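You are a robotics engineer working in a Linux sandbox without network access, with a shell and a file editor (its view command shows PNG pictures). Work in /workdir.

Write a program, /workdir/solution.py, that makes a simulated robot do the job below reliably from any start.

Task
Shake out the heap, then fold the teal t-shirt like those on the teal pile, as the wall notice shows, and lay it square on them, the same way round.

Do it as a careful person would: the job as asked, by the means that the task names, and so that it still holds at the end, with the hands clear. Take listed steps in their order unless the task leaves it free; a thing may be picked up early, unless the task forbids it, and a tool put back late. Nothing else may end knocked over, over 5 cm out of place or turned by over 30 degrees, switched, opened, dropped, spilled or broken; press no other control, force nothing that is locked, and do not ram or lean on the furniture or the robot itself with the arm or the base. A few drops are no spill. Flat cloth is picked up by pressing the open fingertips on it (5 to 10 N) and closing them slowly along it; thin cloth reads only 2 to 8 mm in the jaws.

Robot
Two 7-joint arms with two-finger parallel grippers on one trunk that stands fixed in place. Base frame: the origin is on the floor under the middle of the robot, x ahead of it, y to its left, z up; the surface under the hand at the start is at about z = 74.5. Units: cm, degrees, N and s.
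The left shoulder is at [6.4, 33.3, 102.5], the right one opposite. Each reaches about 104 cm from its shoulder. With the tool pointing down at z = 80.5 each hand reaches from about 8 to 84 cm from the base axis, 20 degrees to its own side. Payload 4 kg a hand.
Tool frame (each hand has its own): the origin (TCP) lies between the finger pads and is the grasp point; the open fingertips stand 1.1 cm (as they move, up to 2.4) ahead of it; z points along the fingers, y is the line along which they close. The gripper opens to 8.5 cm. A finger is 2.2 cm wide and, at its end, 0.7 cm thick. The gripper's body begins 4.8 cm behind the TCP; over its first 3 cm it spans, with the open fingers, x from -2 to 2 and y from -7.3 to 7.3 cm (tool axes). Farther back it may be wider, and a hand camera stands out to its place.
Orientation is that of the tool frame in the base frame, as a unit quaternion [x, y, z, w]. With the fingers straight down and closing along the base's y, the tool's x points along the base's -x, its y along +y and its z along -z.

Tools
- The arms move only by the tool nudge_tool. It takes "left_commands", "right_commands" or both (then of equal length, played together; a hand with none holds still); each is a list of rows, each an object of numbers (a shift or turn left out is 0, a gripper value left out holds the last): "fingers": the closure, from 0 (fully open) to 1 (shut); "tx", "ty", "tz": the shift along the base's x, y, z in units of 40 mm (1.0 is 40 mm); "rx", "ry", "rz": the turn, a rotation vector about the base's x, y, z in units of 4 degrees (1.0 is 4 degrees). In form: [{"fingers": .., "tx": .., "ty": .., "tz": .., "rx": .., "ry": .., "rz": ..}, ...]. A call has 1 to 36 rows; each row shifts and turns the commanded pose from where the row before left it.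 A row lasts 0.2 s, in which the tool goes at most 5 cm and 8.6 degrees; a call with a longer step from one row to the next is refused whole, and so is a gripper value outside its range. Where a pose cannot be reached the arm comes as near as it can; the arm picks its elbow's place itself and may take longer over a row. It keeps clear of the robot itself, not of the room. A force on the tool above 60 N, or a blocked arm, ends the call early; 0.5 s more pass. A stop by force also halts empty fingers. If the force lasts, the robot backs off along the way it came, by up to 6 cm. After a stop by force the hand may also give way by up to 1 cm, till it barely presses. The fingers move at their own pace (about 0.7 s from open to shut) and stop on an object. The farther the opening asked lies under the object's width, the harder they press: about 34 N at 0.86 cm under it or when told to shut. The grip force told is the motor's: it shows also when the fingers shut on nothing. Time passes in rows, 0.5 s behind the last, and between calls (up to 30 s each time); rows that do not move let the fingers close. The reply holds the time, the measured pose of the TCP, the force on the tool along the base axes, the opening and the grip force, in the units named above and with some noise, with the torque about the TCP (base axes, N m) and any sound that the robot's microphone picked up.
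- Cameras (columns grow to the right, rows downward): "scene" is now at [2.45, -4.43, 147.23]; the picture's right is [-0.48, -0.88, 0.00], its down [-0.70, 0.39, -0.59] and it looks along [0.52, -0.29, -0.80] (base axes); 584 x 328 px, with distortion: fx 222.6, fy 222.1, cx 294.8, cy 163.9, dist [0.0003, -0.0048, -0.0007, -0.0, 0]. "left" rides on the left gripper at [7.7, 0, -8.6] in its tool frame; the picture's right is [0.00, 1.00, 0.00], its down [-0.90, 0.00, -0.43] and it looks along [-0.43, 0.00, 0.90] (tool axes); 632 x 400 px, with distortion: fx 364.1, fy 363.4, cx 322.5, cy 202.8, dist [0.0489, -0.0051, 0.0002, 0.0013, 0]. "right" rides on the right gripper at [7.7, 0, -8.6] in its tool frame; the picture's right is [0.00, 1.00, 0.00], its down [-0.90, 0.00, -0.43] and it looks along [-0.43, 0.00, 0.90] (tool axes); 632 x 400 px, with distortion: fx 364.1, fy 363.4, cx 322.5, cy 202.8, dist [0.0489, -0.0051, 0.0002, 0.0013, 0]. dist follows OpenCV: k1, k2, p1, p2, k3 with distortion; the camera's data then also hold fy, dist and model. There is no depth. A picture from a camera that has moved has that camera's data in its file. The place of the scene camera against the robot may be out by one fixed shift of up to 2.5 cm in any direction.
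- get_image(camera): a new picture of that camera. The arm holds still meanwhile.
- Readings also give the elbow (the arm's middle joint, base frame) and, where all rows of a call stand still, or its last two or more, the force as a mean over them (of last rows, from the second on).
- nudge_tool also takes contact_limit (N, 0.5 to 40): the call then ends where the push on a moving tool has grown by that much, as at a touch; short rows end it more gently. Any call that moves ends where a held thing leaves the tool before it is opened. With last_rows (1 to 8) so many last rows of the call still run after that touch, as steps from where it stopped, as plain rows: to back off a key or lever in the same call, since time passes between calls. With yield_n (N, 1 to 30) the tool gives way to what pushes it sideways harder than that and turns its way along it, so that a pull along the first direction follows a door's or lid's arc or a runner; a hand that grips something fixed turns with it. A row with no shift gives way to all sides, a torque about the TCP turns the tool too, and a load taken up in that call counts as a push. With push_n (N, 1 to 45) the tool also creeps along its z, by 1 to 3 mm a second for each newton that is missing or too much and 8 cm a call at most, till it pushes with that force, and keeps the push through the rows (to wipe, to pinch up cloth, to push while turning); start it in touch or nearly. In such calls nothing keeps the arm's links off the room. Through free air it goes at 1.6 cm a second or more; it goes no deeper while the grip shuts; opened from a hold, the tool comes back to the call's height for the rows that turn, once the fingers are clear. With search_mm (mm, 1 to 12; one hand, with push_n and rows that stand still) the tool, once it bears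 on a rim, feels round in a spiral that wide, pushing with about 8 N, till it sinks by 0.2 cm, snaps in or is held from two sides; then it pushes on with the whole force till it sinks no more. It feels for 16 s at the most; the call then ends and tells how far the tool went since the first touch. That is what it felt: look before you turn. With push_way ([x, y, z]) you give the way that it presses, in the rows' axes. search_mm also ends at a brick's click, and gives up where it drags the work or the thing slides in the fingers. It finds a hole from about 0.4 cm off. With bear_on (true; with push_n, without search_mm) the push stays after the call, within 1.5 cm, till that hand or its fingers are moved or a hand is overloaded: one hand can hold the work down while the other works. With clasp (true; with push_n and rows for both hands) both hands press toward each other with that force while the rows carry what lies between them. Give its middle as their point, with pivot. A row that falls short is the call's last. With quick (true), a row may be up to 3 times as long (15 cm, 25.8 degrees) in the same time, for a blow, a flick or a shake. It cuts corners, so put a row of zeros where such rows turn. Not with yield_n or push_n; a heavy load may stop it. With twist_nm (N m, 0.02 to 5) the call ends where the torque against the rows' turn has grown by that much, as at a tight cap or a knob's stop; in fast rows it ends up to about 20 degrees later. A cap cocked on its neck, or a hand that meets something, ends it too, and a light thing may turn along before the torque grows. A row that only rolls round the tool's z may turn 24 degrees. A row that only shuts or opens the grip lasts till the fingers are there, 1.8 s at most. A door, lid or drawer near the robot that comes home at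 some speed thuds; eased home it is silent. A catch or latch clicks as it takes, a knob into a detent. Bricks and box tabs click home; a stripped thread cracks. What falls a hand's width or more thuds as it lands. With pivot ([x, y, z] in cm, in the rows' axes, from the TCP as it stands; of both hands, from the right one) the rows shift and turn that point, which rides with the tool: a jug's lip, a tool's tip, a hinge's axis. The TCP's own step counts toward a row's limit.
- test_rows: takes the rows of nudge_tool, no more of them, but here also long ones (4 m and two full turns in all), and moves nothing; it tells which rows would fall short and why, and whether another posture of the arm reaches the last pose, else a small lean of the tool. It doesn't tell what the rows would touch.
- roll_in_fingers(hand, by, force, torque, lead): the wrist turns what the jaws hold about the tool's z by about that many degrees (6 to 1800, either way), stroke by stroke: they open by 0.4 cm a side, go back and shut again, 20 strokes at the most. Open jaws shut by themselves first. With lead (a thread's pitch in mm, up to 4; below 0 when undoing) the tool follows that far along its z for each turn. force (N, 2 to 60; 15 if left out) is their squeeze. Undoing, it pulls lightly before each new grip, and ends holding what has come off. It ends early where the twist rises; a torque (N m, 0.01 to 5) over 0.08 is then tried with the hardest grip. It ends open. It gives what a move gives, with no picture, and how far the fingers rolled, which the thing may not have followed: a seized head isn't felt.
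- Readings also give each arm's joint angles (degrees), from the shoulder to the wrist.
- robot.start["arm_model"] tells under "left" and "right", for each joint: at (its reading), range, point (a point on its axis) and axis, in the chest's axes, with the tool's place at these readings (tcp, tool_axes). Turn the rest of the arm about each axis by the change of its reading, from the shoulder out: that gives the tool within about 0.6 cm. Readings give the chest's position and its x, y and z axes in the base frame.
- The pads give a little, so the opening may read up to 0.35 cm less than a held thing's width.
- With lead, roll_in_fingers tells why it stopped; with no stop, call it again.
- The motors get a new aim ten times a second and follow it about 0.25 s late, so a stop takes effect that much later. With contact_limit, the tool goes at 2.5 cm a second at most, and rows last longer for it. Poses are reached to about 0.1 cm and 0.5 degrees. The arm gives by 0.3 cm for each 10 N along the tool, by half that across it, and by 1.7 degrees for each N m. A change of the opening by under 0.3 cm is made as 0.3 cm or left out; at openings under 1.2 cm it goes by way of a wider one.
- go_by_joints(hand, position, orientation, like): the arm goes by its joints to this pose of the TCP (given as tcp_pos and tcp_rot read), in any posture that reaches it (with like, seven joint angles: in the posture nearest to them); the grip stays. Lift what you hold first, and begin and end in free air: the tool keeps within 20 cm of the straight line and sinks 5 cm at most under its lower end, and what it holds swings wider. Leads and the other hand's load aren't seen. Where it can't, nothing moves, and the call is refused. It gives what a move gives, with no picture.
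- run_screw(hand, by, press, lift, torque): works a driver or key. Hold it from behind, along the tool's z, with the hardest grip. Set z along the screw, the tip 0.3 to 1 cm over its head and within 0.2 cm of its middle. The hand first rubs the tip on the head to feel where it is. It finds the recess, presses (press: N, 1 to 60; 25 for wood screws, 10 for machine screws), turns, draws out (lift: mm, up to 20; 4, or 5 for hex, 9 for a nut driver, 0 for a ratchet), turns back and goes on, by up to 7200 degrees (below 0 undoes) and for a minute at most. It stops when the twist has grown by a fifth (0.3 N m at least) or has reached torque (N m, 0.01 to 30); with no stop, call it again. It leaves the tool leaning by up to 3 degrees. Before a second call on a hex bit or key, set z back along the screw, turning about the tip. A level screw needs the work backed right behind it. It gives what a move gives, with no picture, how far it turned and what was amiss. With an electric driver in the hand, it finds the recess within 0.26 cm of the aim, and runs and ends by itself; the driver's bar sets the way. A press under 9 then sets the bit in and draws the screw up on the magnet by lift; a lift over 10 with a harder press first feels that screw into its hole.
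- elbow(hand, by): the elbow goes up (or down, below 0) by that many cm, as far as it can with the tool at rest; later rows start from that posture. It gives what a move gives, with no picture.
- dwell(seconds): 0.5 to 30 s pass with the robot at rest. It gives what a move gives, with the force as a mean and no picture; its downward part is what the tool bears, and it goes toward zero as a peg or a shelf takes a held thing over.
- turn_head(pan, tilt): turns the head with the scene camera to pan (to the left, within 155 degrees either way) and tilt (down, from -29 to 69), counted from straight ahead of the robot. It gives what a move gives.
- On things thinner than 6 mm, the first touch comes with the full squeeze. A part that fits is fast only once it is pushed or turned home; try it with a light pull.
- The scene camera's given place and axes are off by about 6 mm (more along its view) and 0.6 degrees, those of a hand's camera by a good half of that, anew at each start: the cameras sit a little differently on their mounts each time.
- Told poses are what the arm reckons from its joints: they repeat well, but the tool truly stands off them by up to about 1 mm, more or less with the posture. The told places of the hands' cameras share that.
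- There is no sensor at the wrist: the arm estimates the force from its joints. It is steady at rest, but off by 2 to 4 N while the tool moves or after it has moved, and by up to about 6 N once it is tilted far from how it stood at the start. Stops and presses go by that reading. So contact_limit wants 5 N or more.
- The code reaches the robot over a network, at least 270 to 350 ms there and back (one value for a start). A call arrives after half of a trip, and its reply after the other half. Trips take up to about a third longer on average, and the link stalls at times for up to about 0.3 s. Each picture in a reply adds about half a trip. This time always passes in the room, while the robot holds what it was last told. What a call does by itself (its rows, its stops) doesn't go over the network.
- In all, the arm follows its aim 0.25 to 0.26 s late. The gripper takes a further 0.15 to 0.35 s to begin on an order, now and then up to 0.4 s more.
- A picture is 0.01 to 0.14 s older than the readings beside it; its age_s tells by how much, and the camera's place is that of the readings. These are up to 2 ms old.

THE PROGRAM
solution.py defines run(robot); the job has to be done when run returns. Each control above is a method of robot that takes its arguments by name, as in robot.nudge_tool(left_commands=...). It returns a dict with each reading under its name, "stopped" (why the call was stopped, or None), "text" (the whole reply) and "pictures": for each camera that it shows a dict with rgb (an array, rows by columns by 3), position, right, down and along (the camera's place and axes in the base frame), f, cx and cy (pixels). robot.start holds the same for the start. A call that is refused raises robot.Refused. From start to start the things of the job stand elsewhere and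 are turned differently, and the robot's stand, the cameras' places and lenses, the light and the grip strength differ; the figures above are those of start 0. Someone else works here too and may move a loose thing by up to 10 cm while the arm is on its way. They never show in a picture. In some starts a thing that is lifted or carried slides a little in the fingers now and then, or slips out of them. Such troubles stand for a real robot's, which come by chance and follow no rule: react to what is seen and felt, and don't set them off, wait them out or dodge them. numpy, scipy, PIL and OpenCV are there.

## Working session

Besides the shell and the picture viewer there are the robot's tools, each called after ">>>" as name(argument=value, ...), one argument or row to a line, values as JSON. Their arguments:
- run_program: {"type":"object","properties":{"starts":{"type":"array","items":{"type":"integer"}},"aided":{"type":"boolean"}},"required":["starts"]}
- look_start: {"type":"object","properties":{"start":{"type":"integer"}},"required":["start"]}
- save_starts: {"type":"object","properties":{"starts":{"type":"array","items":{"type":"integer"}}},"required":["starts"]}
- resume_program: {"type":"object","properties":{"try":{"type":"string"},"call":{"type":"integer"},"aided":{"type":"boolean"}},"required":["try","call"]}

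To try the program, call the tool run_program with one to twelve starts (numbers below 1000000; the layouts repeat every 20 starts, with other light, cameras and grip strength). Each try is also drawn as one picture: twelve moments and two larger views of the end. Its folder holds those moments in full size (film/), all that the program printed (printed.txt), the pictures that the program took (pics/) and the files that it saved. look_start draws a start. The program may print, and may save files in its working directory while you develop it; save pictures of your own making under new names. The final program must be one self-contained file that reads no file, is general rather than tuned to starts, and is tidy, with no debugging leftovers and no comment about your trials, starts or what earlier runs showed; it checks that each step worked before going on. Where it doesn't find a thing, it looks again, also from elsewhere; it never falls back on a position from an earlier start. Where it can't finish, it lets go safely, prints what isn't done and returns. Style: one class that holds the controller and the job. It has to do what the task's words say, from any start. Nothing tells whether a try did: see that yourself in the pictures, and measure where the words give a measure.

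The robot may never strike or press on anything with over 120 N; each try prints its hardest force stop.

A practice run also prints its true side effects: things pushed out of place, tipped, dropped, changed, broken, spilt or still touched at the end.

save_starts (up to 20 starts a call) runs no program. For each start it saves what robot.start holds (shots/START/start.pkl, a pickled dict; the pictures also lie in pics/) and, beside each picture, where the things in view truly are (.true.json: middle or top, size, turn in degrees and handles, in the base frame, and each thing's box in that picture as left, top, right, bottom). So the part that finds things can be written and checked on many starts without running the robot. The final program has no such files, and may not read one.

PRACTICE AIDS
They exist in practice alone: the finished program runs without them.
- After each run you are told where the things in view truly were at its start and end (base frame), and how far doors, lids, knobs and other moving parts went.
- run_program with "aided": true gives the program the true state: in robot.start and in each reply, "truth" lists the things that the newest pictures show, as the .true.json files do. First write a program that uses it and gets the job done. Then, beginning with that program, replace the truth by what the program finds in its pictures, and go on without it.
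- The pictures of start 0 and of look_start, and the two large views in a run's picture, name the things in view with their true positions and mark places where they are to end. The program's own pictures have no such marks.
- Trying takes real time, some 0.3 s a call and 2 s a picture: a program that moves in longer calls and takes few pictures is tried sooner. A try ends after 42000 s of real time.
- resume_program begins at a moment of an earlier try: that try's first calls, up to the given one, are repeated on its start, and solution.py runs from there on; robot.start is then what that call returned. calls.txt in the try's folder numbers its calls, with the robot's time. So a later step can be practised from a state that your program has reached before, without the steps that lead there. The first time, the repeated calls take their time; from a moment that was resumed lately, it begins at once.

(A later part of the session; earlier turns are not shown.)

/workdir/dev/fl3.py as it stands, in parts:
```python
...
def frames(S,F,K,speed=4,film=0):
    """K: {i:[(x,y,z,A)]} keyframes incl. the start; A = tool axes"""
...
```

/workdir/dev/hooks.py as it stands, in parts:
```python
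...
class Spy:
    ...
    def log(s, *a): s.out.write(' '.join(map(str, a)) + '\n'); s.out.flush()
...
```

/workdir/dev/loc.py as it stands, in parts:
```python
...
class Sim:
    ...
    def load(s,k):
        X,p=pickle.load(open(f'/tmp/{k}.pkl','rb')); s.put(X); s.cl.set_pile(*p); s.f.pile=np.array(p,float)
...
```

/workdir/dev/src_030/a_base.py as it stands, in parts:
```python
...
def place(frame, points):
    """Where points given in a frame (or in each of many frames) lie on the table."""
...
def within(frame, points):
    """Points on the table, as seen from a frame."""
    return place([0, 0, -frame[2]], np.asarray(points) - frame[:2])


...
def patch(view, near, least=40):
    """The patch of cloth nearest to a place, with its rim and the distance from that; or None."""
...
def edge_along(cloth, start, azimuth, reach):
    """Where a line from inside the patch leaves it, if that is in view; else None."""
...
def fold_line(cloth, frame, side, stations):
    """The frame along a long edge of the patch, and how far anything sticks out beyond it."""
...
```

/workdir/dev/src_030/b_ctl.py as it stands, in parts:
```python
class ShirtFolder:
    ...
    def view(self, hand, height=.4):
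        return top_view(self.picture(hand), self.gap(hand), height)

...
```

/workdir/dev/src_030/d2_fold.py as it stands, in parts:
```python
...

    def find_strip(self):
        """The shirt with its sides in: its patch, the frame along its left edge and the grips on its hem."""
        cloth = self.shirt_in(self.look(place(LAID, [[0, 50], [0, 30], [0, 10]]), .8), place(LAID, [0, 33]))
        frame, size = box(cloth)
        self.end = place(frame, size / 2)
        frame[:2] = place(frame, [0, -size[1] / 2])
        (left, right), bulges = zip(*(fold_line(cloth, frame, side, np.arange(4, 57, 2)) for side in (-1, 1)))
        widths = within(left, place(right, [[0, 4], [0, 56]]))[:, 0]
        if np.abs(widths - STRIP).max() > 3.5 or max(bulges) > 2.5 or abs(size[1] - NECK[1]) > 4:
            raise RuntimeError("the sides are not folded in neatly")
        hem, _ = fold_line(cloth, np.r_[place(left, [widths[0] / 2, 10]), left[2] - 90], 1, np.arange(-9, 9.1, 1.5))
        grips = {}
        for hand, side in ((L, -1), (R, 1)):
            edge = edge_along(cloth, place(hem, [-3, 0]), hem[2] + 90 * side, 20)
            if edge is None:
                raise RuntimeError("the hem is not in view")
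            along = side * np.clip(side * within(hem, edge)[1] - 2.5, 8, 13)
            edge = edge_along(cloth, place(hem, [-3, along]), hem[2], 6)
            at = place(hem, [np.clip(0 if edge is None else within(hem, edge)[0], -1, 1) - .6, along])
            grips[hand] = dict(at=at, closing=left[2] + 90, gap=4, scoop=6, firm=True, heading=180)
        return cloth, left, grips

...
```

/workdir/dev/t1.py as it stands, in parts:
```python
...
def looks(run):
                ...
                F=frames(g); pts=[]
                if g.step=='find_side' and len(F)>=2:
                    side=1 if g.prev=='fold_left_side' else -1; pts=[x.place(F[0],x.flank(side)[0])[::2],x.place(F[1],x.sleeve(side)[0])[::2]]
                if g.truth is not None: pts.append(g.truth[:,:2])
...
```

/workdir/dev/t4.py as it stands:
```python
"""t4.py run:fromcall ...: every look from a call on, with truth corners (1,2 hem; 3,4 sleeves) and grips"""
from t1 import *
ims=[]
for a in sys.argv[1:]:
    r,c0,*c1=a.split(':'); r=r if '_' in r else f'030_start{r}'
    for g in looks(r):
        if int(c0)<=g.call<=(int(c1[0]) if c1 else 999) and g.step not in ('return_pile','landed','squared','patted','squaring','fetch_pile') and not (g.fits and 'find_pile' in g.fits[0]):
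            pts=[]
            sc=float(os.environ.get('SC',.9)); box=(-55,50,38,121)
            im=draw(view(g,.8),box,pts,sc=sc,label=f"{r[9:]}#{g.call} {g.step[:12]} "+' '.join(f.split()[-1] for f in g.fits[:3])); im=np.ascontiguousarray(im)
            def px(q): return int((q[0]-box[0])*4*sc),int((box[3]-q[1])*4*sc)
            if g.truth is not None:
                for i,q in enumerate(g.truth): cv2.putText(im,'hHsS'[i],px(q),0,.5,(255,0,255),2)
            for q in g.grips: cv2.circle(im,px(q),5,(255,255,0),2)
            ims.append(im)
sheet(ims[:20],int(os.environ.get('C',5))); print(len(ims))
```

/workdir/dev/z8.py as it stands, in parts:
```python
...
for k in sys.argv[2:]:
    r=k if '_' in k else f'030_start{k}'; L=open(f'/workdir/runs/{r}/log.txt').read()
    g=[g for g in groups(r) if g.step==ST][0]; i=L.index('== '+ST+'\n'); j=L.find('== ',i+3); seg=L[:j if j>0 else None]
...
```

View /workdir/dev/o.png

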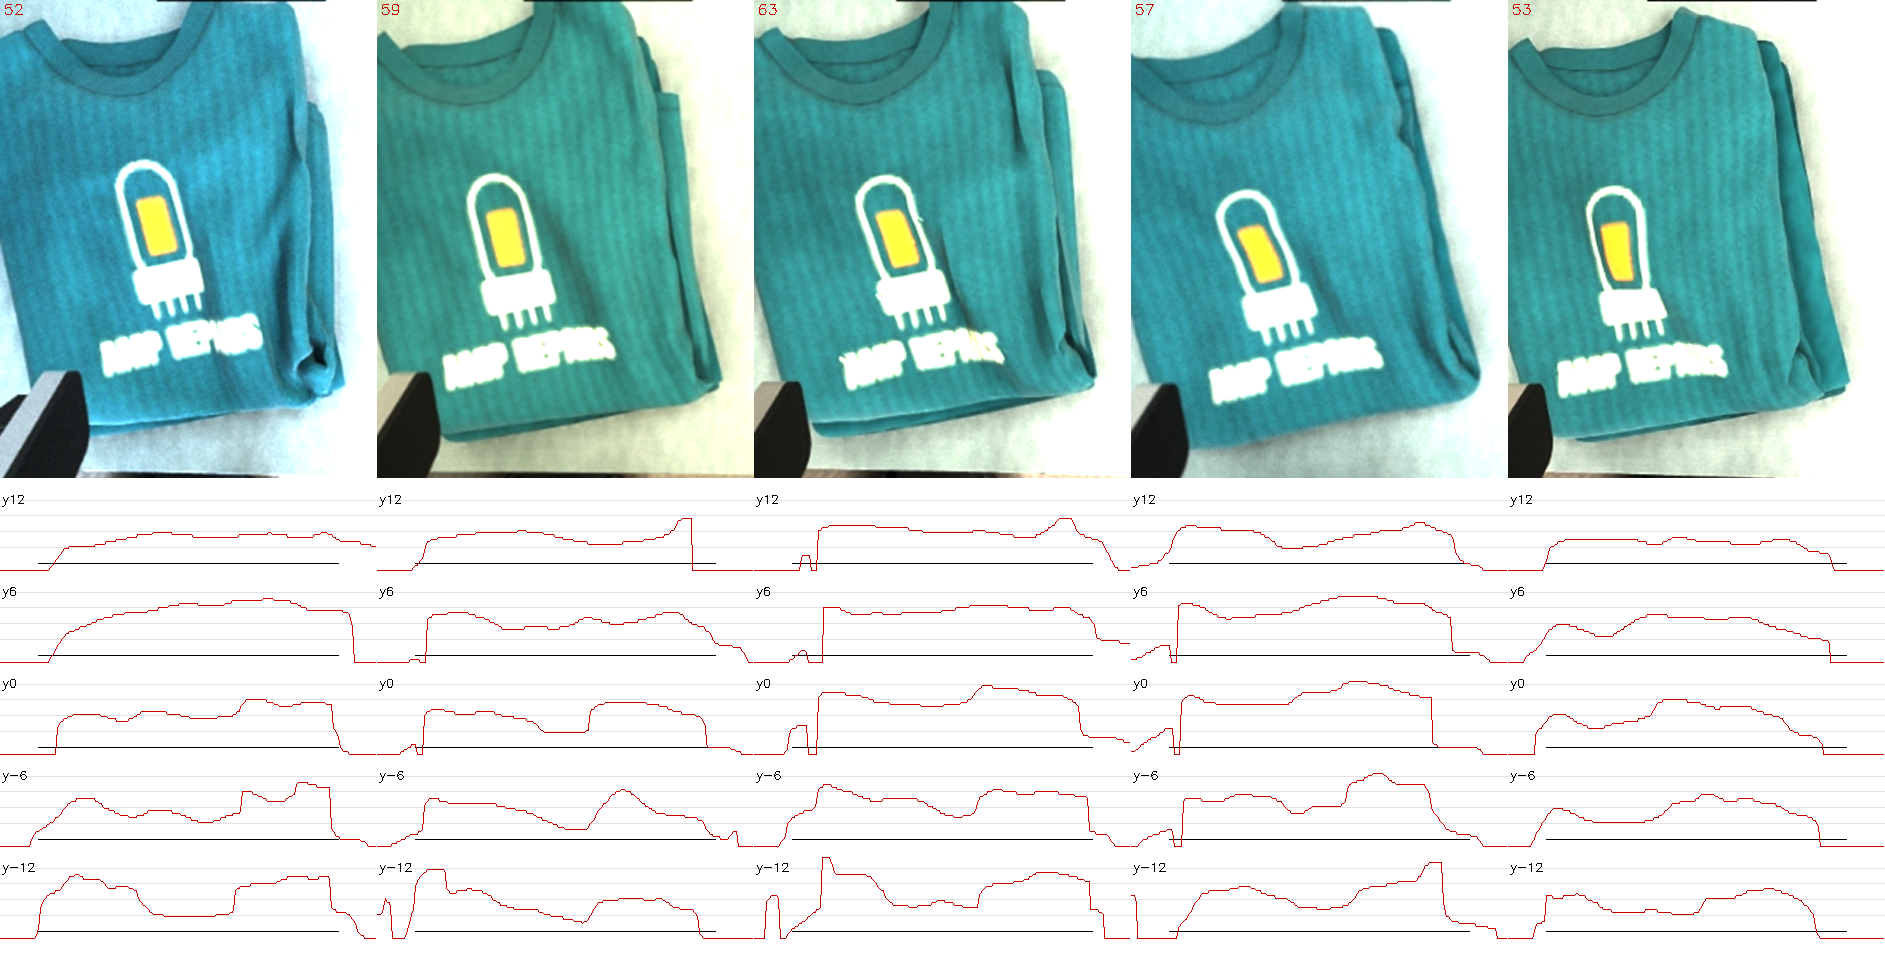

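```bash
cd /workdir; ls runs/030_start58 runs/030_start58/pics | head -30 | tr '\n' ' '; echo; f=$(ls shots/0/pics/*scene*true.json); python3 -c "
import json,sys
d=json.load(open('$f')); d=d['things'] if isinstance(d,dict) else d
for t in d:
    if 'shirt' in t['name']: print(t)"; cat runs/030_start58/printed.txt | head; cat dev/v2.py | cut -c1-200 | head -30
```

```text
runs/030_start58: calls.txt end.json film film.png log.txt pics printed.txt solution.py  runs/030_start58/pics: 000_left.json 000_left.png 000_right.json 000_right.png 000_scene.json 000_scene.png 004_right.json 004_right.png 009_right.json 009_right.png 015_right.json 015_right.png 024_left.json 024_left.png 032_right.json 032_right.png 040_right.json 040_right.png 042_right.json 
{'name': 'teal t-shirt', 'centre': [60.8, -42.1, 78.9], 'corners': [[45.9, -47.7, 75.2], [63.5, -54.8, 75.5], [70.7, -41.2, 80.6], [59.5, -30.7, 74.8]], 'top_z': 88.9, 'own_corners': [[53.6, -36.0, 74.9], [62.9, -41.5, 74.7], [46.3, -45.3, 75.7], [60.2, -33.0, 74.6]], 'lies_open': 0.12, 'neck': [66.3, -52.1, 75.0], 'box': [279, 96, 333, 151]}
"""viewer for the final-style code: from v2 import *; x = module of src/*"""
import glob,json,types,os,sys
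import numpy as np,cv2
from PIL import Image
x=types.ModuleType('x'); exec(''.join(open(f).read() for f in sorted(glob.glob('/workdir/dev/src/[a-y]*_*.py'))),x.__dict__)
np.set_printoptions(precision=1,suppress=True,linewidth=170)
def pic(run,n):
    f=glob.glob(f'/workdir/runs/{run}/pics/{n:03d}_*.png') if isinstance(n,int) else [f'/workdir/runs/{run}/pics/{n}.png']
    p=json.load(open(f[0][:-4]+'.json')); p['rgb']=np.array(Image.open(f[0]).convert('RGB')); return p
def draw(v,box,pts=(),sc=2,label='',grid=True):
    im=np.where(v.seen[...,None],v.rgb,v.rgb*.4); im=(255*(im/255)**.75).clip(0,255).astype(np.uint8)
    c=lambda p:(np.asarray(p)-x.MAP_CORNER)*x.PIXELS
    (a,b),(d,e)=c((box[0],box[2])).astype(int),c((box[1],box[3])).astype(int); im=cv2.resize(im[b:e,a:d],None,fx=sc,fy=sc,interpolation=cv2.INTER_CUBIC)[::-1].copy()
    q=lambda p:(int((p[0]-box[0])*4*sc+sc/2),int(im.shape[0]-(p[1]-box[2])*4*sc-sc/2))
    if grid:
        for u in range(-60,100,10): cv2.line(im,q((u,box[2])),q((u,box[2]+1)),(0,0,0)); cv2.putText(im,str(u),q((u,box[2]+1)),0,.35,(0,0,0))
        for w in range(40,121,10): cv2.line(im,q((box[0],w)),q((box[0]+1,w)),(0,0,0)); cv2.putText(im,str(w),q((box[0]+1,w)),0,.35,(0,0,0))
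    for k,P in enumerate(pts):
        P=np.atleast_2d(P)
        for p in P: cv2.circle(im,q(p),1 if len(P)>8 else 3,[(255,0,0),(255,255,0),(255,0,255),(255,255,255)][k%4],-1)
    cv2.putText(im,label,(30,12),0,.45,(0,0,160)); return im
def sheet(ims,cols,out='/workdir/dev/o.png'):
    h=max(i.shape[0] for i in ims); w=max(i.shape[1] for i in ims); S=np.zeros((h*-(-len(ims)//cols),w*cols,3),np.uint8)
    for k,i in enumerate(ims): S[k//cols*h:k//cols*h+i.shape[0],k%cols*w:k%cols*w+i.shape[1]]=i
    Image.fromarray(S).save(out)
```

View /workdir/runs/030_start58/film.png

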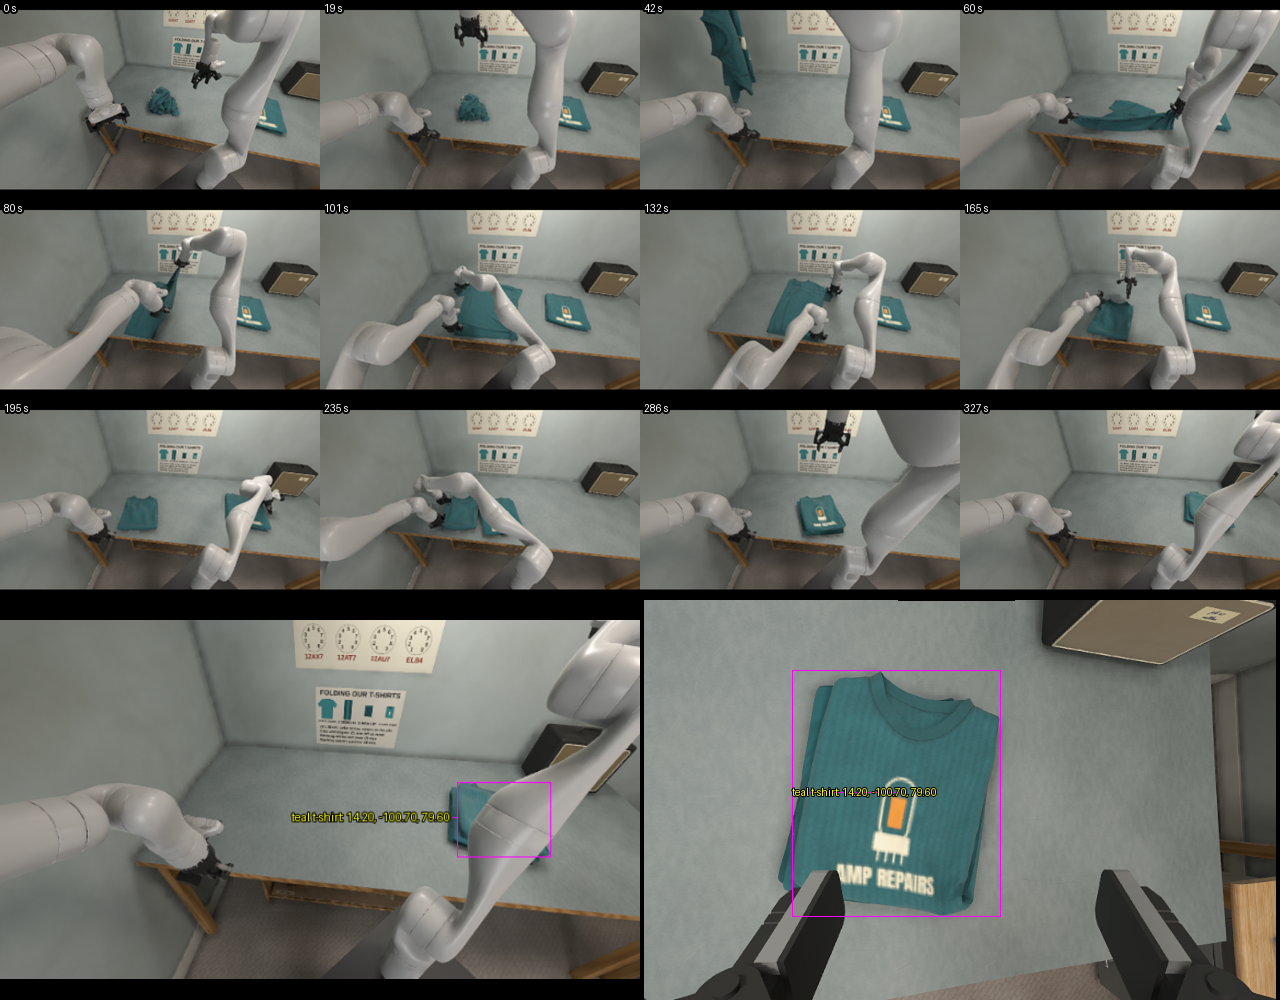

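```bash
cd /workdir/dev; cat > q4.py <<'EOF'
from t1 import *
obs={52:.6,53:3.1,57:2.5,60:2.4,54:2.9,55:.4,58:1.5,59:.1,62:-.1,63:1.0}
for k in range(52,64):
    r=f'030_start{k}'; G=looks(r)
    for s in [g for g in G if g.step=='find_side' and g.prev=='fold_left_side']:
        body,arm=frames(s)[:2]; cl=x.patch(view(s),(-16,85)); line,bulge=x.fold_line(cl,body,-1,np.arange(4,57,2))
        h=x.within(line,[body[:2],x.place(arm,[0,64.1])])[:,0]; tip=cl.rim[np.argmin(np.linalg.norm(cl.rim-x.place(arm,np.add(x.TIP,(4,0))),axis=1))]
        print(k,s.call,'halves',h,'tucked',round(37-x.within(arm,tip)[0],1),'line',line)
    t=[g for g in G if g.step=='find_strip']
    if t and k in obs:
        t=t[0]; cl=x.patch(view(t,.8),(-16,85)); F=frames(t); left,right,hem=F[1],F[2],F[3]; rim=x.within(left,cl.rim); top=rim[:,1].max()
        def ex(y,a): e=x.edge_along(cl,x.place(left,[13,y]),left[2]+a,25); return x.within(left,e)[0]
        g=x.within(left,np.array(t.grips)) if t.grips else x.within(left,np.array([g for g in G if g.step=='hem_up'][0].grips)) if 0 else None
        y0=x.within(left,hem[:2])[1]; sh=1.2*(k%4<2); L=open(f'/workdir/runs/{r}/log.txt').read(); fh=re.findall(r'fit fold_hem (\[[^\]]*\]) ([\d.]+)',L)[0]
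        print('     left x at hem %.1f, y15 %.1f, y30 %.1f, y45 %.1f, top-10 %.1f | right hem %.1f top-10 %.1f'%(ex(y0+3,180),ex(15,180),ex(30,180),ex(45,180),ex(top-10,180),ex(y0+3,0),ex(top-10,0)),'pred %.1f obs %.1f'%(ex(y0+3,180)-.3+sh-ex(top-10,180),obs[k]),'left',left,fh)
EOF
python3 q4.py
```

```text
52 38 halves [10.   8.2] tucked 0.6 line [-27.5  52.9  -3.9]
52 58 halves [10.9 14.6] tucked -0.0 line [-27.8  52.5  -3.6]
     left x at hem 1.2, y15 0.0, y30 -0.3, y45 0.2, top-10 1.1 | right hem 23.9 top-10 29.1 pred 1.0 obs 0.6 left [-25.7  51.5  -2.1] ('[-27.2  20.2  -0.6]', '0.95')
53 37 halves [14.3 10.9] tucked 0.5 line [-29.9  51.9  -5.2]
     left x at hem 1.8, y15 0.3, y30 -0.0, y45 0.1, top-10 0.2 | right hem 24.5 top-10 26.6 pred 2.5 obs 3.1 left [-27.5  52.3  -3.2] ('[-28.2  18.9  -3.9]', '0.93')
54 36 halves [10.1 14.3] tucked -0.3 line [-27.   49.9  -2.3]
54 56 halves [10.2 12.6] tucked -0.0 line [-29.   54.2  -5.4]
     left x at hem 2.3, y15 0.6, y30 -0.3, y45 -0.1, top-10 -0.0 | right hem 25.6 top-10 27.6 pred 2.1 obs 2.9 left [-27.6  52.1  -4.3] ('[-30.9  18.4  -4.3]', '0.94')
55 35 halves [12.4 10.1] tucked 0.2 line [-29.   51.9  -5.7]
     left x at hem 1.5, y15 -0.0, y30 0.1, y45 0.0, top-10 1.1 | right hem 25.8 top-10 27.1 pred 0.1 obs 0.4 left [-26.2  50.6  -1.3] ('[-30.4  20.2  -4.8]', '0.87')
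56 38 halves [14.4  9.6] tucked 2.7 line [-30.2  50.9  -5.4]
56 57 halves [11.5 10.1] tucked 1.6 line [-28.3  53.5  -2.9]
56 108 halves [ 9.9 11.8] tucked 0.4 line [-29.2  53.5  -4.9]
57 36 halves [13.1 11.4] tucked 0.3 line [-29.   52.4  -4.6]
     left x at hem 1.0, y15 0.1, y30 -0.3, y45 0.1, top-10 0.4 | right hem 26.8 top-10 27.7 pred 1.5 obs 2.5 left [-26.7  51.4  -0.6] ('[-28.9  20.7  -3.2]', '0.87')
58 38 halves [11.2 13.2] tucked 2.8 line [-28.1  52.3  -3.6]
     left x at hem 1.0, y15 -0.1, y30 -0.1, y45 0.0, top-10 0.2 | right hem 24.9 top-10 27.2 pred 0.6 obs 1.5 left [-26.6  51.8  -3.1] ('[-28.5  18.9  -4.7]', '0.93')
59 39 halves [11.2 12.5] tucked 0.6 line [-28.7  52.6  -4.3]
     left x at hem 0.8, y15 -0.1, y30 -0.1, y45 0.2, top-10 0.8 | right hem 25.4 top-10 27.8 pred -0.3 obs 0.1 left [-26.8  51.6  -1.9] ('[-28.2  17.9  -2.5]', '0.92')
60 35 halves [10.3 12.5] tucked -0.1 line [-28.1  51.8  -3. ]
     left x at hem 0.5, y15 -0.1, y30 0.3, y45 -0.3, top-10 -0.9 | right hem 21.8 top-10 27.5 pred 2.3 obs 2.4 left [-26.5  51.6  -2.1] ('[-29.1  19.6  -2.5]', '0.94')Traceback (most recent call last):
  File "/workdir/dev/q4.py", line 6, in <module>
    body,arm=frames(s)[:2]; cl=x.patch(view(s),(-16,85)); line,bulge=x.fold_line(cl,body,-1,np.arange(4,57,2))
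    ^^^^^^^^
ValueError: not enough values to unpack (expected 2, got 0)
```

```bash
cd /workdir/dev; python3 t4.py 56:108 61:32 54:14:26; sed -n '/== lay_to_the_right/,/side -1/p' ../runs/030_start54/log.txt | head -12 | sed 's/ q[-0-9,]*//g' | cut -c1-200; for k in $(seq 52 63); do echo -n "$k "; grep -A0 "fold_left_side<\|fold_right_side<" ../runs/030_start$k/log.txt | grep -v "pinch\|bear" | grep -o "F\[[^]]*\]" | tr '\n' ' '; echo; done
```

```text
19
== lay_to_the_right
== find_side
#24[77.0|3435] look<find_side(34) L[-2.9 56.1 21.5] F[ 2 13  1] g0.51 R[  5.5 104.3  24. ] F[ -1 -15   0] g0.40
#25[85.2|3609] look<find_side(33) L[-28.   37.3  15.5] F[0 0 1] g4.52 R[-15.8  56.9  51. ] F[ 1 -1 -1] g8.51
#26 pic right shirt [[10.8, 51.8, 0.2], [-21.0, 55.5, 2.3], [-21.5, 99.7, 0.1], [13.9, 66.5, 5.6]] neck [13.2 96.7  0.2] open 0.55 top 5.9
#27[88.0|3617] look<find_side(7) R[ 1.1 84.8 51.1] F[ 0  0 -1] g8.51
#28 pic right
#29[91.3|3626] look<find_side(5) R[-17.7  98.8  51. ] F[-1  0  1] g8.51
#30 pic right
#31[94.5] joints left like[39. 30. -8. 91.  8. 45. 13.][40. 31. -6. 90.  2. 45.  5.] None
   fit find_side [ 2.5 50.  -7.9] 0.86
   fit find_side [-11.2  40.4 -24. ] 0.63
52 F[0 0 0] F[1 0 0] F[-2  3 -4] F[ 0  2 -2] F[ 0  0 -1] F[ 1  1 -2] 
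53 F[1 4 0] F[ 3 -1  0] F[0 2 0] F[ 1 -1 -1] 
54 F[ 0 -1  0] F[ 0 -1  0] F[ 0 -3 -1] F[ 0 -1 -1] F[1 0 0] F[-1 -1 -2] 
55 F[1 1 0] F[3 2 4] 
56 F[ 2 -1 -1] F[-1  2  0] F[ 0 -1  2] F[-1  2  0] F[ 3 -1 -2] F[-2  2 -1] F[ 1 -2  0] F[-2  2 -1] F[ 1 -2  0] F[ 0  1 -1] 
57 F[-1 -1  1] F[ 1  0 -2] 
58 F[0 1 0] F[ 0 -1  0] F[-1  1  0] F[ 0  0 -2] 
59 F[0 0 2] F[-3  1 -2] F[-1  0  0] F[-3  1  0] 
60 F[1 1 1] F[0 0 0] 
61 F[ 0  1 -1] F[-1 -5  2] 
62 F[ 0  2 -4] F[-1 -1  0] F[1 1 0] F[ 1  0 -2] 
63 F[ 2 -2 -2] F[0 3 1] F[2 1 2] F[ 0  2 -1] 
```

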